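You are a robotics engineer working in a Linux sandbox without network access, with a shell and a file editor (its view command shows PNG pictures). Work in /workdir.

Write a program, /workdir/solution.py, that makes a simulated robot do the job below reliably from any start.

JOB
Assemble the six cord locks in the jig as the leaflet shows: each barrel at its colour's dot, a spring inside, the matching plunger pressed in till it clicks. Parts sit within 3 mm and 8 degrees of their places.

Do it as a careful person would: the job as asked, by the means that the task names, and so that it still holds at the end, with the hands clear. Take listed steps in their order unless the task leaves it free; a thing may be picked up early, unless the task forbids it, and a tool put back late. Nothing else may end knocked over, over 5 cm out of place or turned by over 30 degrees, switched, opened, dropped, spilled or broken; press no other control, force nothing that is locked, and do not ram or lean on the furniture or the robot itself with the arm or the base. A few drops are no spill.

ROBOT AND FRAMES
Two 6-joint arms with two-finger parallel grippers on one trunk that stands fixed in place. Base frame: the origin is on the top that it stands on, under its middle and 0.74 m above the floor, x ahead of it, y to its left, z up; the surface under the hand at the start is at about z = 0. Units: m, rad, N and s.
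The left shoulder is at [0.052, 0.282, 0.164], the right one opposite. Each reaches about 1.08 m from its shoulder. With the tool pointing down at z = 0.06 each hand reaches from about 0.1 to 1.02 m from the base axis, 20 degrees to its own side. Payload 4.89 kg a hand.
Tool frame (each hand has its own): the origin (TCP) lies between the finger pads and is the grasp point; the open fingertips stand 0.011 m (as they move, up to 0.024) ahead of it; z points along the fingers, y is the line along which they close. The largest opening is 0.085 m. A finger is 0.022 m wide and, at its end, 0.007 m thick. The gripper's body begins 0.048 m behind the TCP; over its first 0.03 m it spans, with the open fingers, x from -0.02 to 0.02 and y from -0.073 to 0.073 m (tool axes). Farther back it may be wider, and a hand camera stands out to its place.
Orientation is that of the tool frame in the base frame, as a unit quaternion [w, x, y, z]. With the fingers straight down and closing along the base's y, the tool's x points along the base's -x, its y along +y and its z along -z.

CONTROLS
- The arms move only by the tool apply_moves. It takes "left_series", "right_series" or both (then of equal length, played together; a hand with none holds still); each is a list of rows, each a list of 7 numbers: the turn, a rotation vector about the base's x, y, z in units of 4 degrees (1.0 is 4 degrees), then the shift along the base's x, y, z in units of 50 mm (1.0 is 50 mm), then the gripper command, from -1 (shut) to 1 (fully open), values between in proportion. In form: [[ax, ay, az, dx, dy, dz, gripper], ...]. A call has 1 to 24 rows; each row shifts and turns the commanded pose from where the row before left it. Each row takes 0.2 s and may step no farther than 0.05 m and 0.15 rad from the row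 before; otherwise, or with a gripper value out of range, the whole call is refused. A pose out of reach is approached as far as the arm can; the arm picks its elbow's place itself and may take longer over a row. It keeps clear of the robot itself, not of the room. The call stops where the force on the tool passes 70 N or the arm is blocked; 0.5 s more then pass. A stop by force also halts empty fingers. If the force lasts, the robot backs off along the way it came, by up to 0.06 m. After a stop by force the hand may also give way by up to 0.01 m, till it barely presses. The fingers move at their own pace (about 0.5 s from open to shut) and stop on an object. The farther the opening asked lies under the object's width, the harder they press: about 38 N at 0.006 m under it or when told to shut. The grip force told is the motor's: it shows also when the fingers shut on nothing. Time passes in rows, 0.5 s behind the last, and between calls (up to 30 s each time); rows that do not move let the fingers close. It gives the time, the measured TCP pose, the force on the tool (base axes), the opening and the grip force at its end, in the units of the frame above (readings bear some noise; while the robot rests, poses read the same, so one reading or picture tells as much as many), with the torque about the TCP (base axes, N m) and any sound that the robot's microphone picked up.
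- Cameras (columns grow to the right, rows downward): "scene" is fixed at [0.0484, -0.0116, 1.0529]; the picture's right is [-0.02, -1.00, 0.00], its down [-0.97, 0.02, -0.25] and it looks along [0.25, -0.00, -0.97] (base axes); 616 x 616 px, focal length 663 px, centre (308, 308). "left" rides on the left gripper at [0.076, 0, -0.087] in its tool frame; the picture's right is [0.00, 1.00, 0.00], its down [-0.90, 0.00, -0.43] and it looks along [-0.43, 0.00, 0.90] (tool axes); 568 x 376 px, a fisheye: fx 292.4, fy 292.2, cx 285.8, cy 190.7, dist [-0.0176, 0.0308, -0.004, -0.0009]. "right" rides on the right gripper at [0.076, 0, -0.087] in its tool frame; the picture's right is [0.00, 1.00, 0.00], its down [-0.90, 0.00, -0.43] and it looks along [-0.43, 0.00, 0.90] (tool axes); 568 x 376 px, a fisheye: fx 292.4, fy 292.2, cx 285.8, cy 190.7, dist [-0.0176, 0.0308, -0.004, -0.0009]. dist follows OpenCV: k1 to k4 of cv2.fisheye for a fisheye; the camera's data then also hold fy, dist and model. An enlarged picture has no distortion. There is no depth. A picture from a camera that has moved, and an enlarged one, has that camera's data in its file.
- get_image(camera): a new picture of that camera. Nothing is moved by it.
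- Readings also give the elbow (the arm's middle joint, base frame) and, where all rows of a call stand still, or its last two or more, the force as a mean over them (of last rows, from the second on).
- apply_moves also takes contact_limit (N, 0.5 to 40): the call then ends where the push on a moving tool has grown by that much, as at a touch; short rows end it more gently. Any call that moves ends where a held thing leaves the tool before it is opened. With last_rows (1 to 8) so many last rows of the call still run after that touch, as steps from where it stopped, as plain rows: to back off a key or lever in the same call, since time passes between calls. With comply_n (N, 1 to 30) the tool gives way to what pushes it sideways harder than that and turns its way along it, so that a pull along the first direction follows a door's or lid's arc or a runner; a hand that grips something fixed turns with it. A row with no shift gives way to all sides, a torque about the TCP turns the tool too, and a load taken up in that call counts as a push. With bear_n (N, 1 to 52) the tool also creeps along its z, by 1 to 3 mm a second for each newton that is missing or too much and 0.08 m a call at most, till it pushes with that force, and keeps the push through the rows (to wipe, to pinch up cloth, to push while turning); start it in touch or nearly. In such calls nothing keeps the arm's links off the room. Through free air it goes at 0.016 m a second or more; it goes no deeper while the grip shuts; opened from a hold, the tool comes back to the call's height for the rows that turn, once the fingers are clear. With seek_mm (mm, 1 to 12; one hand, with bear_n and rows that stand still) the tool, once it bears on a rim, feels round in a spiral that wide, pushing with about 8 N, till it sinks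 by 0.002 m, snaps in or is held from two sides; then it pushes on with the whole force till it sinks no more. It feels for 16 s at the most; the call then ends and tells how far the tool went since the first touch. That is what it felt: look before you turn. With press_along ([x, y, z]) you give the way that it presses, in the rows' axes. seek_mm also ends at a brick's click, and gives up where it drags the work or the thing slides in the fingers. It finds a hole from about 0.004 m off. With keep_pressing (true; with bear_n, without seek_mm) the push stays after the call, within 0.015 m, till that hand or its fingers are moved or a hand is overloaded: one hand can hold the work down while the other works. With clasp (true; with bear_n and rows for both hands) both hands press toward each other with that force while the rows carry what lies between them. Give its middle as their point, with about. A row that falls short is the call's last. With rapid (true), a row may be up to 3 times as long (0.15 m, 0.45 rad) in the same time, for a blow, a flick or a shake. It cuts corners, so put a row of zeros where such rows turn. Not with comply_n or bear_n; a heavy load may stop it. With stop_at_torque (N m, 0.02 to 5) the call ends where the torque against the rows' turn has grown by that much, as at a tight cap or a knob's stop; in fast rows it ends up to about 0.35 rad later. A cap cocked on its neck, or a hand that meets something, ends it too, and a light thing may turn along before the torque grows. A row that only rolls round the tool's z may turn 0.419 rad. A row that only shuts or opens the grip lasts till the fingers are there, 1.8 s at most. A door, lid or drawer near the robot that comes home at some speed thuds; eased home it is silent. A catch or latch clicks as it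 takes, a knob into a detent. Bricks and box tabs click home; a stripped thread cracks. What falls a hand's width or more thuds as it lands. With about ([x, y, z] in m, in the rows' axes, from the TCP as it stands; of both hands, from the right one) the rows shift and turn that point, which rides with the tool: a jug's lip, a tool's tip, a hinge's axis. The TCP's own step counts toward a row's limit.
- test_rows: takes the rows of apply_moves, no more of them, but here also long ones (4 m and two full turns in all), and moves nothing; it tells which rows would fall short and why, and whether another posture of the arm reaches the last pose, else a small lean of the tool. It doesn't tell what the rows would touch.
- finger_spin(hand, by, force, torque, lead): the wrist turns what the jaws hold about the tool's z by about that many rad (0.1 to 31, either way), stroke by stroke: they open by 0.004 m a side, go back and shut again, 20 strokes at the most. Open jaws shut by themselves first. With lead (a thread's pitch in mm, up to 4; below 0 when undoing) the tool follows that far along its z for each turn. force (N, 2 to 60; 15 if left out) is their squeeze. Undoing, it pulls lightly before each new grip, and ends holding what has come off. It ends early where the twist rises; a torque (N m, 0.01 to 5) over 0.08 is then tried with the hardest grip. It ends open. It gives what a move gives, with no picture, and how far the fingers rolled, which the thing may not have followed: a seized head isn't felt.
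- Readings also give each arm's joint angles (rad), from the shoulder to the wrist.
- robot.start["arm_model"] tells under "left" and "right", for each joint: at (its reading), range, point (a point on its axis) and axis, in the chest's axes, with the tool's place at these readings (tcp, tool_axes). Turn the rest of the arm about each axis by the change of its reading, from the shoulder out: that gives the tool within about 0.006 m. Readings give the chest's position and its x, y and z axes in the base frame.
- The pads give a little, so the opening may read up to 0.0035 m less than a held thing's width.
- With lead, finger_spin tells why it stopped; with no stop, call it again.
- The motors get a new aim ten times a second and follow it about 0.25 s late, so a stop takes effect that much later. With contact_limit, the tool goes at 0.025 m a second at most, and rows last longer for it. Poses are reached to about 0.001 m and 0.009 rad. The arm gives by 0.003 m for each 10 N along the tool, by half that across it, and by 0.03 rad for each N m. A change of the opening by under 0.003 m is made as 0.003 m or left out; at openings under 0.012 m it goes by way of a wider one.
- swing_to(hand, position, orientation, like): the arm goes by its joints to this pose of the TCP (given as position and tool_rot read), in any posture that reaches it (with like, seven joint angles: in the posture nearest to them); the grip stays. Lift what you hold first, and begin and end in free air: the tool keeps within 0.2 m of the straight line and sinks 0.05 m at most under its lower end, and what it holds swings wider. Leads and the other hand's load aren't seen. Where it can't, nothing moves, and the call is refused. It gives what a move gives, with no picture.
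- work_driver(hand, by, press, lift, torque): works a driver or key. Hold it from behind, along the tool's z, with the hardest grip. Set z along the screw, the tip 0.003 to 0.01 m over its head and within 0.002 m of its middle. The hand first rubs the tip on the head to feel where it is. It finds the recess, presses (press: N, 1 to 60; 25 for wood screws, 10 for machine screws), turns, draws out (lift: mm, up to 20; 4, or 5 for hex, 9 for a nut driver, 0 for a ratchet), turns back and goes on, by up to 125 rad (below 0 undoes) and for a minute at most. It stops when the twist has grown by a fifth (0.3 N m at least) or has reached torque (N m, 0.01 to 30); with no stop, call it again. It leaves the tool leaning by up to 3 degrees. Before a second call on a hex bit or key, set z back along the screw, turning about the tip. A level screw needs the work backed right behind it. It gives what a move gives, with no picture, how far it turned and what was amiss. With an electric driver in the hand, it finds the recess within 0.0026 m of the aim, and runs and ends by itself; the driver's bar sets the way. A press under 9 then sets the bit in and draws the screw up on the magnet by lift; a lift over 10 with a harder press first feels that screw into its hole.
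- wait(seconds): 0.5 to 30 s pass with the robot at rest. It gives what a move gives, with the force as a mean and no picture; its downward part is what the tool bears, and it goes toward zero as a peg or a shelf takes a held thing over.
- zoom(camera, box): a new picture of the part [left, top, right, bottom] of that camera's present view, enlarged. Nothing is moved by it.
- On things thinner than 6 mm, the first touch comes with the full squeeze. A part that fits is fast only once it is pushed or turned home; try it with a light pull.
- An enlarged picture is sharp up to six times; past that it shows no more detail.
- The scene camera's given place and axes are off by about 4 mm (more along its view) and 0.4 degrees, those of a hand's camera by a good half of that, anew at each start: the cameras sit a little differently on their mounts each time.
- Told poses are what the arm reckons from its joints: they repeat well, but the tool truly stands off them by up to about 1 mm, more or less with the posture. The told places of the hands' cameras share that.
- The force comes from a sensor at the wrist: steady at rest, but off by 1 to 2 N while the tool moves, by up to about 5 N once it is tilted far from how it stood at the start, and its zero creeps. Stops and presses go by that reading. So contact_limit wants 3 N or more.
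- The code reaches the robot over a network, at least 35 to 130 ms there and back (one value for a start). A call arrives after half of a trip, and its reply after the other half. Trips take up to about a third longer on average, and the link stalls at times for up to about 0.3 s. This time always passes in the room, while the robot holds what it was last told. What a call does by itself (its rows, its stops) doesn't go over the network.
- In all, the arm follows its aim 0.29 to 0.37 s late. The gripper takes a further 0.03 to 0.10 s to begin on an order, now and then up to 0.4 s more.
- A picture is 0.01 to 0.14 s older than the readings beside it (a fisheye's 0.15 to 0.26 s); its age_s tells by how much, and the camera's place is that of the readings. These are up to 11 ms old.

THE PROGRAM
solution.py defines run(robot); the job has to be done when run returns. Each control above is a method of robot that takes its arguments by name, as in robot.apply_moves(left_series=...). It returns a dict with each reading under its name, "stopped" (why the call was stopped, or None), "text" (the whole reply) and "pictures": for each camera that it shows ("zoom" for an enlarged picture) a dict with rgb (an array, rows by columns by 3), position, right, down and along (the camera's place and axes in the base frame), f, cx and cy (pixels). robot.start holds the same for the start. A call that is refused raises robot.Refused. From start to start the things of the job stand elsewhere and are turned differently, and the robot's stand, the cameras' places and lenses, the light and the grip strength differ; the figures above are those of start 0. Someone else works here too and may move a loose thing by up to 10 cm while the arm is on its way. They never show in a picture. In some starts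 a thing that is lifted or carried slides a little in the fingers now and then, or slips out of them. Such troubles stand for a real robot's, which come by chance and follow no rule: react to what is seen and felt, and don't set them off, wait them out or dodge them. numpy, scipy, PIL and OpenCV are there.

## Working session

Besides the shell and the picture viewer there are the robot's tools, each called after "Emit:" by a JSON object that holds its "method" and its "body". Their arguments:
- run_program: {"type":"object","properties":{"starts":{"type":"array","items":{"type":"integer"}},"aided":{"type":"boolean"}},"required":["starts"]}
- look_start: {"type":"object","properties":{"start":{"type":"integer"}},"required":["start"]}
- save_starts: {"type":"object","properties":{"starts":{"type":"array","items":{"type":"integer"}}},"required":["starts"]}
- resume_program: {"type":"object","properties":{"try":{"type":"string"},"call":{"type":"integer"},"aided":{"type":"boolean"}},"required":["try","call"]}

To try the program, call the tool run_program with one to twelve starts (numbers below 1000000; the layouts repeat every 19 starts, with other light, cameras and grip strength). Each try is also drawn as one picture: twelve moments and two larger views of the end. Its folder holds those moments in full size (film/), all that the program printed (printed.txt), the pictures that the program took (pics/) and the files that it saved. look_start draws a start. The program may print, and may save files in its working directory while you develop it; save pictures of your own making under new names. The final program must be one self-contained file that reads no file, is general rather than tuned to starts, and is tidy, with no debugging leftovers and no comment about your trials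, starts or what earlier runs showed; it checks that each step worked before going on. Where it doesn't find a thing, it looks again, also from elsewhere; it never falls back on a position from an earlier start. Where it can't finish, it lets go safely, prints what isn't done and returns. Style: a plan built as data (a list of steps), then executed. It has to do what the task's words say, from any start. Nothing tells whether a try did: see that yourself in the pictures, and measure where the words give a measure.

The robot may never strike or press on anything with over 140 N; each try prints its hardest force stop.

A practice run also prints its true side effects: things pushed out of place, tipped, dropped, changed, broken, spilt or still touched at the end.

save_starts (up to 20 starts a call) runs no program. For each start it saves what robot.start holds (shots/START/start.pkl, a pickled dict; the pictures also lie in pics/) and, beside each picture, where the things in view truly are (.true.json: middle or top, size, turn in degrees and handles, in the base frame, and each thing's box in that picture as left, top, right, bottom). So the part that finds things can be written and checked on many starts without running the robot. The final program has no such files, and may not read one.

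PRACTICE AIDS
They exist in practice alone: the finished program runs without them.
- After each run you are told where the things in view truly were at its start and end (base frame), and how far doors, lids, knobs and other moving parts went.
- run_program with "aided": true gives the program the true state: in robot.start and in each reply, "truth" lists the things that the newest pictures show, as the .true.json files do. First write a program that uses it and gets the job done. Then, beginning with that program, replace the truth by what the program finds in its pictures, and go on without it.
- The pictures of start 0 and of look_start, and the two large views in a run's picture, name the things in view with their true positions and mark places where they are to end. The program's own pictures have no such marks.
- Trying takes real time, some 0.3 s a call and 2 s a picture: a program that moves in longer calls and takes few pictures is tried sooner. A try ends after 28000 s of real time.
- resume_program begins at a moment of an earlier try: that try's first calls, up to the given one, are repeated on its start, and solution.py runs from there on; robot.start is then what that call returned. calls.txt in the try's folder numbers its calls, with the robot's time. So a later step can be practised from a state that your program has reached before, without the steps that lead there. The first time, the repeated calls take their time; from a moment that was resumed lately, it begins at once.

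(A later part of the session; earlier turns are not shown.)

View /workdir/v/a.png

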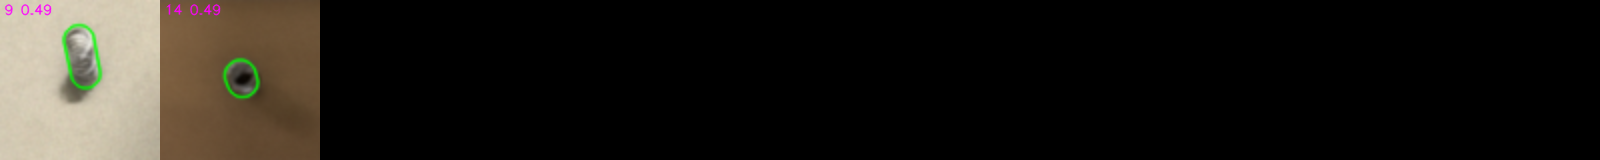

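```bash
cd /workdir && ls && cat build.sh && wc -l src/*.py && cat src/a_core.py src/b_body.py
```

```text
ba.py
ba15.npy
ba2.py
build.sh
dev_log.py
ed.py
exp1.py
exp2.py
exp3.py
exp_base.py
explib.py
fing.py
geo.py
grid.py
lib.py
lst.py
mont.py
off.py
parts.py
pics
runs
shots
solution.py
src
start0
survey_prog.py
t1.py
t2.py
t3.py
t_survey.py
tables.pkl
v
#!/bin/bash
# build.sh [extra files...]: solution.py = modules + extras
cat src/[a-z]_*.py "$@" > solution.py
cat src/[a-z]_*.py > lib.py
  120 src/a_core.py
  106 src/b_body.py
   72 src/c_camera.py
  120 src/d_motion.py
  147 src/e_fit.py
  116 src/f_parts.py
  210 src/g_table.py
  891 total
"""Assembles six cord locks in their jig: barrels, then springs, then plungers.

The hand cameras survey the table.  Each part is then looked at closely, gripped
in a way that suits both its place and its seat, measured in the fingers, set in
by feel and checked.  Units are m, rad and N; poses are 4x4 matrices.
"""
from dataclasses import dataclass, field, replace
from itertools import combinations, product

import cv2
import numpy as np
from scipy.ndimage import binary_fill_holes, map_coordinates
from scipy.spatial.transform import Rotation

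MM = 1e-3
DEG = np.pi / 180
X, Y, Z = np.eye(3)


class Trouble(Exception):
    """A step went wrong in a way that a new attempt may mend."""


# ---------------------------------------------------------------- geometry

def turn(vector):
    return Rotation.from_rotvec(vector).as_matrix()


def rotvec(matrix):
    return Rotation.from_matrix(matrix).as_rotvec()


def pose(place=(0, 0, 0), axes=None):
    out = np.eye(4)
    out[:3, 3] = place
    if axes is not None:
        out[:3, :3] = axes
    return out


def inverse(T):
    return pose(-T[:3, :3].T @ T[:3, 3], T[:3, :3].T)


def carry(T, points):
    return np.asarray(points) @ T[:3, :3].T + T[:3, 3]


def shifted(T, step):
    return pose(T[:3, 3] + step, T[:3, :3])


def unit(v):
    return v / (np.linalg.norm(v, axis=-1, keepdims=True) + 1e-12)


def cross(a, b):
    return np.array([a[1] * b[2] - a[2] * b[1], a[2] * b[0] - a[0] * b[2], a[0] * b[1] - a[1] * b[0]])


def wrap(angle):
    return (angle + np.pi) % (2 * np.pi) - np.pi


def heading(v):
    return np.arctan2(v[1], v[0])


def apart(a, b):
    """Distance of two places as seen from above."""
    return float(np.hypot(a[0] - b[0], a[1] - b[1]))


def tool_axes(yaw, lean=0.0):
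    """Fingers down, camera toward -x at yaw 0.  A positive lean raises the camera's side."""
    return turn(Z * yaw) @ turn(Y * lean) @ np.diag([-1.0, 1.0, -1.0])


@dataclass
class Box:
    """An obstacle: a box with rounded edges."""
    frame: np.ndarray
    half: tuple
    radius: float = 0.0

    def distance(self, points):
        q = np.abs((points - self.frame[:3, 3]) @ self.frame[:3, :3]) - self.half + self.radius
        return np.linalg.norm(np.maximum(q, 0), axis=-1) + np.minimum(q.max(-1), 0) - self.radius

    def corners(self):
        signs = np.array([[x, y, z] for x in (-1, 1) for y in (-1, 1) for z in (-1, 1)])
        return carry(self.frame, signs * self.half)


def capsule(a, b, radius):
    a, b = np.asarray(a, float), np.asarray(b, float)
    z = unit(b - a)
    x = unit(cross(z, X if abs(z[0]) < 0.9 else Y))
    return Box(pose((a + b) / 2, np.c_[x, cross(z, x), z]), (radius, radius, np.linalg.norm(b - a) / 2 + radius), radius)


def clearance(balls, boxes, far=0.05):
    """The least gap between balls (rows of x, y, z, radius) and boxes, capped at far."""
    middle = balls[:, :3].mean(0)
    spread = np.max(np.linalg.norm(balls[:, :3] - middle, axis=1) + balls[:, 3])
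    least = far
    for box in boxes:
        if box.distance(middle) - spread < least:
            least = min(least, float(np.min(box.distance(balls[:, :3]) - balls[:, 3])))
    return least


def balls_along(a, b, radius, spacing):
    count = max(2, int(np.ceil(np.linalg.norm(np.subtract(b, a)) / spacing)) + 1)
    return np.c_[np.linspace(a, b, count), np.full(count, radius)]


def carry_balls(T, balls):
    return np.c_[carry(T, balls[:, :3]), balls[:, 3]]


# ---------------------------------------------------------------- the robot's shape

SIDE = {"left": 1, "right": -1}
OTHER = {"left": "right", "right": "left"}
FULL_GAP = 0.085
PAD_HALF, PAD_LENGTH, PAD_THICK, PAD_CORNER = 0.011, 0.03735, 0.0066, 0.0048
UPPER_ARM, FOREARM, ARM_OFFSET, WRIST_LINK, TOOL_LENGTH, SHOULDER_Z = 0.425, 0.392, 0.134, 0.1, 0.242, 0.163
JOINT_RANGE = np.array([[-2.96, 2.96], [-1.65, 1.95], [0.04, 2.86], [-1.15, 4.76], [0.0, 2.96], [-3.05, 3.05]])
MAST = [Box(pose((0, 0, 0.02)), (0.05, 0.05, 0.06), 0.04),
        Box(pose((-0.025, 0, 0.089)), (0.095, 0.026, 0.011)),
        capsule((0, 0, 0.1), (-0.165, 0, 0.85), 0.02),
        Box(pose((-0.12, 0, 0.88)), (0.08, 0.07, 0.07), 0.02)]


def tip(gap):
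    """How far the fingertips stand ahead of the TCP at this opening."""
    return np.sqrt(0.0575 ** 2 - (gap / 2 - 0.0057) ** 2) - 0.0331


def pad_outline(gap):
    """The corners of a pad's face as (x, z) in the tool frame."""
    arc = np.linspace(0, np.pi / 2, 6)
    corner = np.c_[PAD_HALF - PAD_CORNER * (1 - np.cos(arc)), tip(gap) - PAD_CORNER * (1 - np.sin(arc))]
    root = tip(gap) - PAD_LENGTH
    return np.vstack([[[PAD_HALF, root]], corner, corner[::-1] * [-1, 1], [[-PAD_HALF, root]]])


def hand_balls(gap):
    """The gripper and its camera as balls in the tool frame."""
    y, end, outline = gap / 2, tip(gap), pad_outline(gap)
    finger = [balls_along((a[0], face, a[1]), (b[0], face, b[1]), 0, 0.005)
              for a, b in zip(outline, outline[1:]) for face in (y, y + PAD_THICK)]
    for x in (-0.0045, 0.0045):
        finger.append(balls_along((x, y + 0.0095, end - 0.007), (x, y + 0.0095, end - 0.04), 0.0035, 0.005))
    for x in (-0.013, 0, 0.013):
        finger.append(balls_along((x, y + 0.007, end - 0.044), (x, 0.013, -0.064), 0.0075, 0.01))
    for x in (-0.008, 0.008):
        finger.append(balls_along((x, y + 0.025, end - 0.05), (x, 0.056 + 0.09 * gap, -0.076 - 0.2 * gap), 0.008, 0.01))
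    finger = np.vstack(finger)
    body = [balls_along((0, -0.022, -0.068), (0, 0.022, -0.068), 0.022, 0.015),
            balls_along((0, 0, -0.11), (0, 0, -0.15), 0.043, 0.02),
            balls_along((0.082, -0.006, -0.099), (0.082, 0.006, -0.099), 0.019, 0.012),
            balls_along((0.04, 0, -0.12), (0.07, 0, -0.105), 0.009, 0.01),
            balls_along((-0.044, 0, -0.092), (-0.044, 0, -0.11), 0.021, 0.01)]
    return np.vstack([finger, finger * [1, -1, 1, 1], *body])


def arm_base(name):
    return np.array([0.06, 0.42 * SIDE[name], 0])


def arm_posture(name, T):
    """Joint angles and link capsules (from, to, radius) for a tool pose, or None out of reach."""
    side, base = SIDE[name], arm_base(name)
    along = T[:3, 2]
    wrist = T[:3, 3] - TOOL_LENGTH * along
    if apart(wrist, base) < ARM_OFFSET + 0.01:
        return None
    azimuth = heading(wrist - base) + side * np.arcsin(ARM_OFFSET / apart(wrist, base))
    out = np.array([np.cos(azimuth), np.sin(azimuth), 0])
    inward = -side * cross(Z, out)
    link = unit(-side * cross(along, inward))
    hub = base + Z * SHOULDER_Z
    reach = wrist - WRIST_LINK * link - hub
    r, h = reach @ out, reach[2]
    bend = (r * r + h * h - UPPER_ARM ** 2 - FOREARM ** 2) / (2 * UPPER_ARM * FOREARM)
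    if abs(bend) > 1:
        return None
    elbow = np.arccos(bend)
    lift = np.arctan2(r, h) - np.arctan2(FOREARM * np.sin(elbow), UPPER_ARM + FOREARM * bend)
    pitch = lift + elbow - np.arctan2(-link[2], link @ out)
    roll = side * np.arctan2(cross(link, T[:3, 0]) @ along, -link @ T[:3, 0])
    joints = np.array([-side * wrap(azimuth), lift, elbow, wrap(pitch - 1.8) + 1.8,
                       np.arccos(np.clip(along @ inward, -1, 1)), roll])
    knee = hub + UPPER_ARM * (np.sin(lift) * out + np.cos(lift) * Z)
    root = hub + r * out + h * Z
    links = [(base + 0.06 * Z, hub + 0.02 * Z, 0.062),
             (hub + 0.04 * inward, hub + 0.15 * inward, 0.062),
             (hub + 0.138 * inward, knee + 0.138 * inward, 0.052),
             (knee + 0.02 * inward, knee + 0.15 * inward, 0.06),
             (knee + 0.007 * inward, root + 0.007 * inward, 0.042),
             (root - 0.01 * inward, root + 0.12 * inward, 0.042),
             (root + ARM_OFFSET * inward - 0.015 * link, wrist, 0.042),
             (wrist - 0.02 * along, wrist + 0.09 * along, 0.042)]
    return joints, links


def joint_margin(joints):
    return float(min(np.min(joints - JOINT_RANGE[:, 0]), np.min(JOINT_RANGE[:, 1] - joints)))


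def body_solids(tools):
    """Convex solids that cover the mast and the arms' lower links, for these tool poses."""
    globe = unit(np.array([v for v in product((-1, 0, 1), repeat=3) if any(v)], float)) * 1.1
    rim = turn(np.outer(np.arange(16), Z) * np.pi / 8) @ X
    solids = [MAST[1].corners(), np.vstack([0.047 * rim, 0.04 * rim + 0.03 * Z])]
    for name, T in tools.items():
        solids.append(arm_base(name) + np.vstack([0.078 * rim, 0.065 * rim + 0.1 * Z]))
        solids += [np.vstack([a + radius * globe, b + radius * globe]) for a, b, radius in arm_posture(name, T)[1][:4]]
    return solids


def link_balls(links):
    return np.vstack([balls_along(a, b, radius, 0.03) for a, b, radius in links])
```

```bash
cd /workdir && cat src/c_camera.py src/d_motion.py src/e_fit.py
```

```text
# ---------------------------------------------------------------- cameras

CAMERA_TILT = np.arctan2(0.4305, 0.9026)
CAMERA_MOUNT = pose((0.076, 0, -0.087), turn(Y * -CAMERA_TILT) @ np.array([Y, -X, Z]).T)


class View:
    """A picture, the place of the camera that took it, and the hand that carried the camera."""

    def __init__(self, picture, tool, mount, gap, focus=None):
        self.picture, self.tool, self.mount, self.gap = picture, tool, mount, gap
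        self.rgb = picture["rgb"]
        self.size = np.array(self.rgb.shape[1::-1])
        self.focal = np.array([picture["f"], picture.get("fy", picture["f"])])
        self.centre = np.array([picture["cx"], picture["cy"]])
        self.warp = None
        if picture.get("model") == "fisheye":
            angle = np.linspace(0, 1.45, 146)
            self.warp = angle, angle * np.polyval([*picture["dist"][::-1], 1], angle ** 2)
        self.frame = tool @ mount
        self.eye = self.frame[:3, 3]
        self.focus = self.at_height(self.size / 2, 0) if focus is None else focus
        self.body, self.layers = [], {}

    def project(self, points):
        p = (np.asarray(points) - self.eye) @ self.frame[:3, :3]
        if self.warp is None:
            return self.centre + self.focal * p[..., :2] / np.maximum(p[..., 2:], 1e-3)
        side = np.linalg.norm(p[..., :2], axis=-1, keepdims=True) + 1e-12
        return self.centre + self.focal * p[..., :2] / side * np.interp(np.arctan2(side, p[..., 2:]), *self.warp)

    def rays(self, pixels):
        p = (np.asarray(pixels, float) - self.centre) / self.focal
        ahead = np.ones_like(p[..., :1])
        if self.warp is not None:
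            side = np.linalg.norm(p, axis=-1, keepdims=True) + 1e-12
            angle = np.interp(side, *self.warp[::-1])
            p, ahead = p / side * np.sin(angle), np.cos(angle)
        return unit(np.concatenate([p, ahead], -1)) @ self.frame[:3, :3].T

    def at_height(self, pixels, z):
        """Where the rays through these pixels come down to the height z."""
        rays = self.rays(pixels)
        return self.eye + rays * (z - self.eye[2]) / np.minimum(rays[..., 2:], -1e-3)

    def scale(self, point):
        """Pixels per metre at this point."""
        across = unit(cross(self.frame[:3, 1], point - self.eye))
        return float(np.linalg.norm(self.project(point + MM * across) - self.project(point))) / MM

    def shows(self, pixels, margin=0):
        return np.all((pixels >= margin) & (pixels <= self.size - 1 - margin), axis=-1)

    def mask(self, solids, grow=0):
        """The pixels that these convex solids (arrays of corners) cover."""
        out = np.zeros(self.rgb.shape[:2], np.uint8)
        for solid in solids:
            ahead = solid[(solid - self.eye) @ self.frame[:3, 2] > 0.01]
            if len(ahead) > 2:
                hull = cv2.convexHull(np.clip(self.project(ahead), -2e4, 2e4).astype(np.float32))
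                cv2.fillConvexPoly(out, np.round(hull * 8).astype(np.int32), 1, cv2.LINE_8, 3)
        if grow:
            out = cv2.dilate(out, cv2.getStructuringElement(cv2.MORPH_ELLIPSE, (2 * grow + 1,) * 2))
        return out

    def sample(self, image, pixels):
        where = [pixels[..., 1], pixels[..., 0]]
        if image.ndim == 2:
            return map_coordinates(image, where, order=1, mode="nearest", output=np.float32)
        return np.stack([self.sample(image[..., k], pixels) for k in range(image.shape[2])], -1)


# ---------------------------------------------------------------- moving the hands

ROW_SHIFT, ROW_TURN, MOST_ROWS = 0.05, 4 * DEG, 24
STRIDE, SWIVEL = 0.04, 0.14


def split_yaw(axes):
    """A tool orientation as a yaw and the tilt (a rotation vector) that is left."""
    yaw = heading(axes[:, 1]) - np.pi / 2
    return yaw, rotvec(turn(Z * -yaw) @ axes @ tool_axes(0).T)


def line(a, b, laps=0, stride=STRIDE):
    """Poses from a (left out) to b, a row apart; the yaw goes so many laps the long way round."""
    (yaw, tilt), (end_yaw, end_tilt) = split_yaw(a[:3, :3]), split_yaw(b[:3, :3])
    spin = wrap(end_yaw - yaw) + 2 * np.pi * laps
    step = b[:3, 3] - a[:3, 3]
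    count = int(max(np.linalg.norm(step) / stride, np.hypot(spin, np.linalg.norm(end_tilt - tilt)) / SWIVEL)) + 1
    return [pose(a[:3, 3] + s * step, turn(Z * (yaw + s * spin)) @ turn(tilt + s * (end_tilt - tilt)) @ tool_axes(0))
            for s in np.arange(1, count + 1) / count]


class Hand:
    """One arm with its gripper and camera."""

    def __init__(self, robot, name, readings):
        self.robot, self.name, self.readings = robot, name, readings
        self.lens = robot.start["pictures"][name]
        self.mount = CAMERA_MOUNT
        self.aim = self.pose
        self.asked = FULL_GAP
        self.rested = True

    def read(self, what):
        return self.readings[f"{self.name}_{what}"]

    @property
    def pose(self):
        w, *xyz = self.read("tool_rot")
        return pose(self.read("position"), Rotation.from_quat([*xyz, w]).as_matrix())

    @property
    def gap(self):
        return self.read("finger_gap")

    def send(self, rows, **options):
        grip = float(np.clip(2 * self.asked / FULL_GAP - 1, -1, 1))
        series = [[*map(float, row), grip] for row in rows]
        reply = self.robot.apply_moves(**{f"{self.name}_series": series}, **options)
        self.readings.update(reply)
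        self.rested = False
        return reply

    def follow(self, poses, **options):
        """Goes through the poses; returns the last reply."""
        for first in range(0, len(poses), MOST_ROWS):
            rows = []
            for T in poses[first:first + MOST_ROWS]:
                rows.append([*rotvec(T[:3, :3] @ self.aim[:3, :3].T) / ROW_TURN, *(T[:3, 3] - self.aim[:3, 3]) / ROW_SHIFT])
                self.aim = T
            reply = self.send(rows, **options)
            if reply["stopped"] or not self.is_at(self.aim):
                self.rest()
                if reply["stopped"] or not self.is_at(self.aim):
                    self.aim = self.pose
                    break
        return reply

    def is_at(self, T, slack=3 * MM):
        error = inverse(T) @ self.pose
        return np.linalg.norm(error[:3, 3]) < slack and np.linalg.norm(rotvec(error[:3, :3])) < 2 * DEG

    def move(self, T, stride=STRIDE, **options):
        return self.follow(line(self.aim, T, stride=stride), **options)

    def grip(self, gap):
        if gap != self.asked:
            self.asked = gap
            self.send([[0] * 6])

    def rest(self):
        if not self.rested:
            self.readings.update(self.robot.wait(seconds=0.5))
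            self.rested = True

    def blind_view(self, tool=None):
        """What the camera would cover from this pose, without a picture taken."""
        return View(self.lens, self.pose if tool is None else tool, self.mount, self.gap)

    def look(self, points=None):
        """A picture: the whole of it, or enlarged to hold these points."""
        self.rest()
        if points is None:
            picture = self.robot.get_image(camera=self.name)["pictures"][self.name]
        else:
            view = self.blind_view()
            pixels = view.project(points)
            half = np.clip(np.ptp(pixels, axis=0).max() / 2, view.size[0] / 12, view.size[1] / 2 - 1)
            middle = np.clip((pixels.min(0) + pixels.max(0)) / 2, half, view.size - half)
            box = [int(v) for v in (*(middle - half), *(middle + half))]
            picture = self.robot.zoom(camera=self.name, box=box)["pictures"]["zoom"]
        told = Rotation.from_matrix(np.c_[picture["right"], picture["down"], picture["along"]]).as_matrix()
        tool = pose(self.read("position"), told @ CAMERA_MOUNT[:3, :3].T)
        return View(picture, tool, self.mount, self.gap, None if points is None else np.mean(points, 0))


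def viewpoint(point, yaw, slant, distance):
    """The tool pose whose camera sees the point clear of the fingers, this far off the plumb line."""
    off_axis = 13 * DEG
    axes = tool_axes(yaw, off_axis - slant)
    sight = axes @ [-np.sin(off_axis), 0, np.cos(off_axis)]
    return pose(point - distance * sight - axes @ CAMERA_MOUNT[:3, 3], axes)


def park_pose(name, inward=0.0):
    """High above the table, the shoulder turned inward by this angle."""
    azimuth = -SIDE[name] * inward
    return pose(arm_base(name) + turn(Z * azimuth) @ [0.32, -SIDE[name] * ARM_OFFSET, 0.58], tool_axes(azimuth))


# ---------------------------------------------------------------- fitting outlines to pictures

COLOURS = ("red", "blue", "yellow")


def smooth(image, sigma):
    return cv2.GaussianBlur(image, (0, 0), sigma)


def disc(radius):
    return cv2.getStructuringElement(cv2.MORPH_ELLIPSE, (2 * int(round(radius)) + 1,) * 2)


def stuff(view, name):
    """How much each pixel looks like this material: from 0 (not at all) to 1."""
    if name not in view.layers:
        rgb = smooth(view.rgb.astype(np.float32), 0.8)
        total = rgb.sum(-1) + 12
        warm, cool = (rgb[..., 0] - rgb[..., 1]) / total, (rgb[..., 2] - rgb[..., 1]) / total
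        if name == "dark":
            score = np.log(700 / total) / 2.5
        else:
            score = {"red": (warm - abs(cool) - 0.04) / 0.18,
                     "blue": (cool - 0.04) / 0.14,
                     "yellow": (-cool - 0.9 * abs(warm - 0.03) - 0.06) / 0.09,
                     "wood": np.minimum((warm - 0.02) / 0.045, (0.08 - abs(warm + cool)) / 0.04)}[name]
        if name in COLOURS:
            solid = score > 0.5
            score = score + (binary_fill_holes(solid) & ~solid) * 9
        view.layers[name] = np.clip(score, 0, 1).astype(np.float32)
    return view.layers[name]


def outline(view, solids, count):
    """Points along the outline of joined convex solids, and their outward normals in the picture."""
    hulls = []
    for solid in solids:
        pixels = view.project(solid)
        order = cv2.convexHull(pixels.astype(np.float32), returnPoints=False)[:, 0]
        edges = np.roll(pixels[order], -1, 0) - pixels[order]
        hulls.append((solid[order], pixels[order], edges, unit(edges[:, ::-1] * [1, -1])))
    spacing = sum(np.linalg.norm(hull[2], axis=1).sum() for hull in hulls) / count
    points, normals = [], []
    for hull in hulls:
        corners, _, edges, outward = hull
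        run = np.r_[0, np.cumsum(np.linalg.norm(edges, axis=1))]
        place = np.interp(np.arange(spacing / 2, run[-1], spacing), run, np.arange(len(run)))
        edge = place.astype(int)
        on_edge = corners[edge] + (place - edge)[:, None] * (corners[(edge + 1) % len(corners)] - corners[edge])
        free = np.ones(len(edge), bool)
        for other in hulls:
            if other is not hull:
                free &= (view.project(on_edge) @ other[3].T - np.sum(other[1] * other[3], 1)).max(1) > 0.5
        points.append(on_edge[free])
        normals.append(outward[edge][free])
    return np.vstack(points), np.vstack(normals)


def find_edges(view, score, pixels, normals, reach):
    """Along each normal: how far out the score falls most steeply, and by how much."""
    step = max(1.0, reach / 12)
    offsets = np.arange(-int(reach / step) - 3, int(reach / step) + 4) * step
    profile = view.sample(score, pixels[:, None] + offsets[:, None] * normals[:, None])
    fall = (profile[:, :-4] + profile[:, 1:-3] - profile[:, 3:-1] - profile[:, 4:]) / 2
    offsets = offsets[2:-2]
    best = 1 + np.argmax((fall * (1 - 0.5 * (offsets / reach) ** 2))[:, 1:-1], axis=1)
    before, peak, after = (fall[np.arange(len(best)), best + k] for k in (-1, 0, 1))
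    between = np.clip((before - after) / np.minimum(2 * (before - 2 * peak + after), -1e-6), -0.5, 0.5)
    return offsets[best] + between * step, peak


@dataclass
class Sight:
    """Convex solids (in a thing's own frame) that a view should show where the score is high."""
    view: View
    solids: list
    score: np.ndarray
    hidden: np.ndarray = None


def fit(T, sights, freedom, axes=None, reach=4 * MM):
    """Moves a thing till its outlines lie on the pictures' edges.

    The freedom is how far it may be off T: three shifts and three turns along the axes.
    Returns its pose and the share of its visible outline that met an edge.
    """
    axes = np.eye(3) if axes is None else axes
    freedom, change, share = np.maximum(freedom, 1e-7), np.zeros(6), 0.0
    start = T
    for part in (1, 1, 0.7, 0.5, 0.35, 0.25, 0, 0, 0):
        lhs, rhs, met = np.diag(freedom ** -2.0), -change / freedom ** 2, []
        for sight in sights:
            view, scale = sight.view, sight.view.scale(T[:3, 3])
            points, normals = outline(view, [carry(T, solid) for solid in sight.solids], 120)
            pixels = view.project(points)
            seen = view.shows(pixels, 4)
            if sight.hidden is not None:
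                seen &= view.sample(sight.hidden, pixels) < 0.01
            if seen.sum() < 6:
                continue
            points, normals, pixels = points[seen], normals[seen], pixels[seen]
            blur = max(0.7, 0.15 * MM * scale)
            span = max(part * reach * scale, 4 * blur)
            miss, fall = find_edges(view, sight.score, pixels, normals, span)
            push = np.stack([np.sum((view.project(points + 1e-4 * axis) - pixels) * normals, 1) for axis in axes.T], 1) / 1e-4
            jacobian = np.c_[push, np.cross((points - T[:3, 3]) @ axes, push)]
            weight = np.clip(fall / 0.15 - 0.3, 0, 1) / (1 + (3 * miss / span) ** 2) / (6 * blur ** 2)
            lhs += jacobian.T @ (weight[:, None] * jacobian)
            rhs += jacobian.T @ (weight * miss)
            met.append((fall > 0.08) & (abs(miss) < 2.2 * blur))
        if not met:
            return T, 0.0
        share = float(np.concatenate(met).mean())
        change += np.linalg.solve(lhs, rhs)
        T = pose(start[:3, 3] + axes @ change[:3], turn(axes @ change[3:]) @ start[:3, :3])
    return T, share


def pad_solids(gap):
    return [np.array([(x, side * y, z) for x, z in pad_outline(gap) for y in (gap / 2, gap / 2 + PAD_THICK)])
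            for side in (1, -1)]


def finger_solids(gap):
    """Roughly what the fingers hide from their own camera, in the tool frame."""
    end, y = tip(gap), gap / 2
    finger = [[(x, y + dy, z) for x in (-0.012, 0.012) for dy in (0, 0.015) for z in (end, end - 0.04)],
              [(x, side, z) for x in (-0.021, 0.021) for side, z in
               ((y, end - 0.038), (y + 0.035, end - 0.038), (0.075, -0.065), (0.0, -0.065))]]
    return [np.array(solid) * [1, side, 1] for solid in finger for side in (1, -1)]


def behind_fingers(view, grow=4):
    return view.mask([carry(view.tool, solid) for solid in finger_solids(view.gap)], grow)


def measure_mount(view):
    """The camera's true place on the hand, from where it sees the open finger pads; and the fit's share."""
    end, y = tip(view.gap), view.gap / 2
    backs = [np.array([(x, side * (y + dy), z) for x in (-0.004, 0.014) for dy in (0.0045, 0.03) for z in (end - 0.004, end - 0.05)])
             for side in (1, -1)]
    hidden = view.mask([carry(view.tool, back) for back in backs])
    sight = Sight(view, pad_solids(view.gap), stuff(view, "dark"), hidden)
    T, share = fit(view.tool, [sight], [6 * MM] * 3 + [0] * 3, view.tool[:3, :3], reach=9 * MM)
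    return inverse(T) @ view.tool @ view.mount, share
```

```bash
cd /workdir && cat src/f_parts.py src/g_table.py
```

```text
# ---------------------------------------------------------------- the parts

def oval(long, short, *heights, power=2.5):
    """The corners of an upright oval prism; sizes in mm."""
    angle = np.linspace(0, 2 * np.pi, 32, endpoint=False)
    ring = np.c_[np.cos(angle), np.sin(angle)]
    ring = np.sign(ring) * abs(ring) ** (2 / power) * [long / 2, short / 2]
    return np.vstack([np.c_[ring, np.full(len(ring), z)] for z in heights]) * MM


def tipped(angle, roll=0):
    """A part with its top tipped toward +x by this many degrees, after a roll about its axis."""
    return turn(Y * angle * DEG) @ turn(Z * roll * DEG)


@dataclass(eq=False)
class Kind:
    """A sort of part.  In its own frame z points up as assembled and x along the oval's length."""
    name: str
    solids: list
    half: np.ndarray
    rests: list
    racked: float
    seated: float

    def height(self, axes):
        """How high its middle lies over what it rests on."""
        return -np.min(np.vstack(self.solids) @ axes[2])


BARREL = Kind("barrel", [oval(19.9, 14.9, -13.2, 13.4)], np.array([10, 7.5, 13.5]) * MM,
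              [tipped(0), tipped(90, 90), tipped(90)], racked=17.5 * MM, seated=25.5 * MM)
SPRING = Kind("spring", [oval(8, 8, -8, 8, power=2)], np.array([4, 4, 8]) * MM,
              [tipped(0), tipped(90, 90)], racked=17 * MM, seated=22 * MM)
PLUNGER = Kind("plunger", [np.vstack([oval(18.5, 13.5, 11.5), oval(19.9, 14.9, 10.8, 3.5)]),
                           np.vstack([oval(14.5, 9.4, 3.5, -10.2), oval(12, 7, -11.5)])], np.array([10, 7.5, 11.5]) * MM,
               [tipped(80, 90), tipped(78), tipped(180), tipped(0)], racked=16.5 * MM, seated=41.5 * MM)


@dataclass(eq=False)
class Part:
    """A part and its pose.  It shows only above its floor; a sure one needs no closer look."""
    kind: Kind
    colour: str
    pose: np.ndarray
    floor: float = 0.0
    sure: bool = False
    quality: float = 0.0

    @property
    def place(self):
        return self.pose[:3, 3]

    @property
    def upright(self):
        return self.pose[2, 2] > 0.95

    def solids(self):
        """What shows of it, in the base frame."""
        return [np.maximum(carry(self.pose, solid), [-9, -9, self.floor]) for solid in self.kind.solids]

    def box(self):
        return Box(self.pose, self.kind.half, 0.4 * self.kind.half.min())

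    def sight(self, view, score, hidden=None):
        return Sight(view, [carry(inverse(self.pose), solid) for solid in self.solids()], score, hidden)

    def __str__(self):
        return f"{self.colour} {self.kind.name}"


def wire(view, grey):
    """How much each pixel looks like a spring: curly and, off grey things, bluer than its ground."""
    mm = MM * view.scale(view.focus)
    rgb = view.rgb.astype(np.float32)
    light = np.log(rgb.sum(-1) + 60)
    down, across = np.gradient((smooth(light, max(0.8, 0.15 * mm)) - smooth(light, max(1.6, 0.4 * mm))) * max(1, 0.2 * mm))
    a, b, c = (smooth(square, mm) for square in (across * across, across * down, down * down))
    curly = np.sqrt(np.maximum((a + c) / 2 - np.hypot((a - c) / 2, b), 0))
    curly -= 1.5 * np.median(curly)
    rgb = smooth(rgb, max(1.0, 0.25 * mm))
    cool = (rgb[..., 2] - rgb[..., :2].mean(-1)) / (rgb.sum(-1) + 12)
    bluer = cool - cv2.morphologyEx(smooth(cool, mm), cv2.MORPH_OPEN, np.ones((int(13 * mm) | 1,) * 2))
    steel = np.min([(bluer - 0.002) / 0.008, (cool + 0.1) / 0.04, (curly - 0.002) / 0.005], 0)
    steel = cv2.morphologyEx(np.clip(steel, 0, 1), cv2.MORPH_CLOSE, disc(2.5 * mm))
    coil = np.clip((curly - 0.005) / 0.015, 0, 1) * (mm > 3)
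    return np.where(grey, cv2.morphologyEx(coil, cv2.MORPH_OPEN, disc(2 * mm)), steel) if grey.any() else steel


def match(view, score, hidden, guesses, reach):
    """Slides each guessed part over the score, up to reach.  Returns the one that explains most of it."""
    scale = view.scale(guesses[0].place)
    shrink = min(1.0, 2000 / scale)
    slide, half = int(reach * scale * shrink), int(0.02 * scale * shrink)

    def crop(image, middle):
        to_crop = np.c_[np.eye(2) * shrink, slide + half - middle * shrink]
        return cv2.warpAffine(image, to_crop, (2 * (slide + half) + 1,) * 2)

    middle = view.project(guesses[0].place)
    gain = crop(((2 * score - 1) * (hidden == 0)).astype(np.float32), middle)
    best = (-np.inf,)
    for guess in guesses:
        stamp = np.zeros((2 * half + 1,) * 2, np.uint8)
        own = view.project(guess.place)
        for solid in guess.solids():
            hull = cv2.convexHull(((view.project(solid) - own) * shrink + half).astype(np.float32))
            cv2.fillConvexPoly(stamp, np.round(hull * 8).astype(np.int32), 1, cv2.LINE_8, 3)
        _, top, _, at = cv2.minMaxLoc(cv2.matchTemplate(gain, stamp.astype(np.float32), cv2.TM_CCORR))
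        top *= 1 if guess.sure else 0.85
        if top > best[0]:
            best = top, guess, middle + (np.array(at) - slide) / shrink, top / max(1, stamp.sum())
    _, guess, pixel, quality = best
    return replace(guess, pose=pose(view.at_height(pixel, guess.place[2]), guess.pose[:3, :3]), quality=quality)


# ---------------------------------------------------------------- what stands on the table

PITCH, SEAT_COUNT = 0.045, 6
PLATE_TOP, RING_TOP, RING_OFFSET, RACK_TOP, TRAY_FLOOR = 0.012, 0.022, 0.023, 0.016, 0.004
DOTS = np.array([[0, (k - 2.5) * PITCH, PLATE_TOP] for k in range(SEAT_COUNT)])
TRAY_PLACES = np.array([[x * PITCH, y * PITCH, BARREL.racked] for x in (-1, 0, 1) for y in (-0.5, 0.5)])
LEAFLET_ICONS = np.array([[x, y + 0.038 * k, z] for x, y, z in ((0.066, 0.08, 0.113), (0.132, -0.055, 0.227))
                          for k in range(3)])
RACKS = {PLUNGER: (0.15, 0.09), SPRING: (0.23, 0.044)}
TABLE_NEAR, TABLE_FAR, TABLE_SIDE = -0.06, 0.7, 0.66


def block(frame, x, y, length, width, height, radius=0.0):
    """A box that stands on the table at (x, y) of the frame."""
    return Box(frame @ pose((x, y, height / 2)), np.array([length, width, height]) / 2, radius)


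def blobs(mask):
    """The middles and pixel counts of a mask's patches."""
    _, _, stats, middles = cv2.connectedComponentsWithStats(mask.astype(np.uint8))
    return zip(middles[1:], stats[1:, cv2.CC_STAT_AREA])


def spots(views, colours, z, least, most):
    """Where patches of these colours lie if they are at the height z; least and most are areas in square mm."""
    found = []
    for view, colour in product(views, colours):
        for pixel, count in blobs(stuff(view, colour) > 0.3):
            if count > 12:
                point = view.at_height(pixel, z)
                if least < count / (MM * view.scale(point)) ** 2 < most:
                    found.append(point)
    return np.reshape(found, (-1, 3))


def constellation(model, seen, slack, needed):
    """The pose on the table that lays the model's points on most of their spots, or None."""
    model, seen = model[:, 0] + 1j * model[:, 1], [s[:, 0] + 1j * s[:, 1] for s in seen]
    best, best_score = None, 0
    for i, j in combinations(range(len(model)), 2):
        spans = seen[j][None] - seen[i][:, None]
        for a, b in np.argwhere(abs(abs(spans) - abs(model[j] - model[i])) < slack):
            laid = seen[i][a] + (model - model[i]) * np.exp(1j * np.angle(spans[a, b] / (model[j] - model[i])))
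            nearest = np.array([s[np.argmin(abs(s - p))] if len(s) else np.inf for s, p in zip(seen, laid)])
            hit = abs(nearest - laid) < slack
            score = np.sum(1 - 0.5 * abs(nearest - laid)[hit] / slack)
            if hit.sum() >= needed and score > best_score:
                best, best_score = (model[hit], nearest[hit]), score
    if best is None:
        return None
    own, found = best
    yaw = np.angle(np.sum((found - found.mean()) * np.conj(own - own.mean())))
    origin = found.mean() - own.mean() * np.exp(1j * yaw)
    return pose((origin.real, origin.imag, 0), turn(Z * yaw))


def mean_stuff(views, name, points):
    """A material's score at these points, as a mean over the views that show them."""
    total, count = np.zeros(points.shape[:-1]), np.zeros(points.shape[:-1])
    for view in views:
        pixels = view.project(points)
        shown = view.shows(pixels, 2)
        shown[shown] = view.sample(behind_fingers(view), pixels[shown]) < 0.5
        total[shown] += view.sample(stuff(view, name), pixels[shown])
        count += shown
    return total / np.maximum(count, 1)


@dataclass(eq=False)
class Seat:
    """A ring of the jig, the colour of its dot and the kinds of parts that are in it."""
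    index: int
    colour: str
    holds: list = field(default_factory=list)

    def frame(self, jig, kind):
        """The pose of a part of this kind when it is home."""
        return jig @ pose((RING_OFFSET, DOTS[self.index, 1], kind.seated), turn(Z * np.pi / 2))

    def __str__(self):
        return f"seat {self.index + 1} ({self.colour})"


class Table:
    """All that is known of the things on the table."""

    def __init__(self):
        self.jig = self.leaflet = self.tray = None
        self.racks, self.seats, self.parts = {}, [], []

    def find_leaflet(self, views):
        seen = [spots(views, [colour], icon[2], 70, 400) for icon, colour in zip(LEAFLET_ICONS, 2 * COLOURS)]
        frame = constellation(LEAFLET_ICONS, seen, 10 * MM, 5)
        if frame is not None:
            self.leaflet = Box(frame @ pose(axes=turn(Y * 30 * DEG)) @ pose((0.075, 0, 0.15)), np.array([0.078, 0.213, 0.158]))

    def find_jig(self, views):
        row = constellation(DOTS, [spots(views, COLOURS, PLATE_TOP, 60, 170)] * SEAT_COUNT, 3 * MM, SEAT_COUNT)
        if row is not None:
            rings = np.vstack([oval(21, 26, RING_TOP / MM) + [RING_OFFSET, y, 0] for y in DOTS[:, 1]])
            self.jig = max((row, row @ pose(axes=turn(Z * np.pi))), key=lambda T: mean_stuff(views, "dark", carry(T, rings)).mean())
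            scores = [mean_stuff(views, colour, carry(self.jig, DOTS)) for colour in COLOURS]
            self.seats = [Seat(k, COLOURS[best]) for k, best in enumerate(np.argmax(scores, 0))]

    def find_racks(self, views):
        cell = 2 * MM
        grid = np.stack(np.meshgrid(np.arange(0, TABLE_FAR, cell), np.arange(-TABLE_SIDE, TABLE_SIDE, cell), RACK_TOP), -1)[:, :, 0]
        wood = cv2.morphologyEx(np.uint8(mean_stuff(views, "wood", grid) > 0.55), cv2.MORPH_OPEN, disc(2))
        for contour in cv2.findContours(wood, cv2.RETR_EXTERNAL, cv2.CHAIN_APPROX_SIMPLE)[0]:
            corners = cv2.boxPoints(cv2.minAreaRect(contour)) * cell + grid[0, 0, :2]
            short, long = sorted((corners[1] - corners[0], corners[2] - corners[1]), key=np.linalg.norm)
            for kind, size in RACKS.items():
                if np.allclose([np.linalg.norm(long), np.linalg.norm(short)], size, atol=0.014):
                    self.racks[kind] = block(pose((*corners.mean(0), 0), turn(Z * heading(long))), 0, 0, *size, RACK_TOP)

    def find_tray(self, views):
        seen = [p for p in spots(views, COLOURS, BARREL.racked, 200, 650) if self.support(p) == 0]
        frame = constellation(TRAY_PLACES, [np.reshape(seen, (-1, 3))] * len(TRAY_PLACES), 5 * MM, 5)
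        if frame is not None:
            self.tray = frame

    def jig_boxes(self):
        return [block(self.jig, 0.019, 0, 0.058, 0.298, PLATE_TOP), block(self.jig, 0.019, 0, 0.024, 0.338, 3 * MM),
                *(block(self.jig, 0.019, y, 0.01, 0.01, 6 * MM) for y in (-0.159, 0.159))]

    def tray_boxes(self):
        if self.tray is None:
            return []
        return [block(self.tray, 0, 0, 0.18, 0.13, TRAY_FLOOR),
                *(block(self.tray, x, 0, 0.005, 0.13, 0.012) for x in (-0.0875, 0.0875)),
                *(block(self.tray, 0, y, 0.18, 0.005, 0.012) for y in (-0.0625, 0.0625))]

    def rings(self):
        return [block(self.jig, RING_OFFSET, y, 0.025, 0.03, RING_TOP, 2 * MM) for y in DOTS[:, 1]]

    def seated(self):
        return [Part(kind, seat.colour, seat.frame(self.jig, kind), RING_TOP)
                for seat in self.seats for kind in seat.holds if kind is not SPRING]

    def obstacles(self, but=None):
        """All that a hand could run into, the table's top included."""
        boxes = [Box(pose((0, 0, -0.5)), np.array([2, 2, 0.5])), *self.racks.values(), *self.tray_boxes()]
        boxes += [self.leaflet] if self.leaflet else []
        boxes += self.jig_boxes() + self.rings() if self.seats else []
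        return boxes + [part.box() for part in self.parts + self.seated() if part is not but]

    def support(self, point):
        """The height of the flat top on which a thing at this place would rest."""
        tops = self.jig_boxes()[:2] + self.tray_boxes()[:1] + list(self.racks.values())
        return max([2 * box.half[2] for box in tops if box.distance(np.array([point[0], point[1], MM])) < 0], default=0)

    def evidence(self, view, colour):
        """The score for parts of this colour in a view, and the mask of what in it is no loose part."""
        mm = MM * view.scale(view.focus)
        solids = view.body + ([self.leaflet.corners()] if self.leaflet else [])
        solids += [solid for part in self.seated() for solid in part.solids()]
        dots = [carry(self.jig, oval(12, 12, 0, power=2) + DOTS[seat.index]) for seat in self.seats if colour in (seat.colour, "steel")]
        hidden = behind_fingers(view) | view.mask(solids + dots, int(2 * mm))
        if colour in COLOURS:
            return stuff(view, colour), hidden
        rings = [carry(self.jig, oval(25, 30, PLATE_TOP / MM, RING_TOP / MM) + [RING_OFFSET, y, 0]) for y in DOTS[:, 1]]
        painted = np.max([stuff(view, name) for name in COLOURS], 0) > 0.4
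        hidden |= view.mask(rings, int(mm)) | cv2.dilate(np.uint8(painted), disc(1.5 * mm))
        return wire(view, view.mask([box.corners() for box in self.jig_boxes() + self.tray_boxes()], int(2 * mm))), hidden

    def guesses(self, view, pixel, kind, colour):
        """The ways in which a part of this kind could rest so as to show at this pixel."""
        floor = self.support(view.at_height(pixel, 0.018))
        ways = [(axes, floor + kind.height(axes), False) for axes in kind.rests]
        if kind in self.racks and self.racks[kind].distance(view.at_height(pixel, 0.022) - 0.01 * Z) < 0:
            ways = [(tipped(0), kind.racked, True), *ways]
        elif (kind, floor) in ((BARREL, TRAY_FLOOR), (SPRING, 0)):
            ways[0] = (*ways[0][:2], True)
        elif floor == TRAY_FLOOR and len(self.seated()) < SEAT_COUNT:
            ways = []
        for axes, z, usual in ways:
            level = abs(axes[2, 2]) > 0.95
            count = (1 if kind is SPRING else 10) if level else (24 if kind is PLUNGER else 12)
            for yaw in np.linspace(0, np.pi * (2 if count == 24 else 1), count, endpoint=False):
                yield Part(kind, colour, pose(view.at_height(pixel, z), turn(Z * yaw) @ axes), floor, usual)

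    def detect(self, view, colour):
        """The loose parts of this colour that a view shows."""
        score, hidden = self.evidence(view, colour)
        kinds, least = ([BARREL, PLUNGER], 130) if colour in COLOURS else ([SPRING], 25)
        left, found = score * (hidden == 0), []
        for pixel, count in blobs(left > 0.5):
            point = view.at_height(pixel, 0.01)
            scale = view.scale(point)
            area = count / (MM * scale) ** 2
            on_table = TABLE_NEAR < point[0] < TABLE_FAR and abs(point[1]) < TABLE_SIDE
            while least < area < 1300 and on_table and view.shows(pixel, 0.012 * scale):
                guesses = [guess for kind in kinds for guess in self.guesses(view, pixel, kind, colour)]
                part = match(view, left, hidden, guesses, np.sqrt(area) * MM * 0.6)
                if part.quality < 0.35:
                    break
                covered = view.mask(part.solids(), int(MM * scale))
                left, area = left * (covered == 0), area - covered.sum() / (MM * scale) ** 2
                found.append(part)
        return found

    def notice(self, view):
        """Adds the parts that a view shows to the known ones."""
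        for colour in (*COLOURS, "steel"):
            for part in self.detect(view, colour):
                same = [known for known in self.parts if known.colour == colour and apart(known.place, part.place) < 8 * MM]
                if all(part.quality > known.quality for known in same):
                    self.parts = [known for known in self.parts if known not in same] + [part]
```

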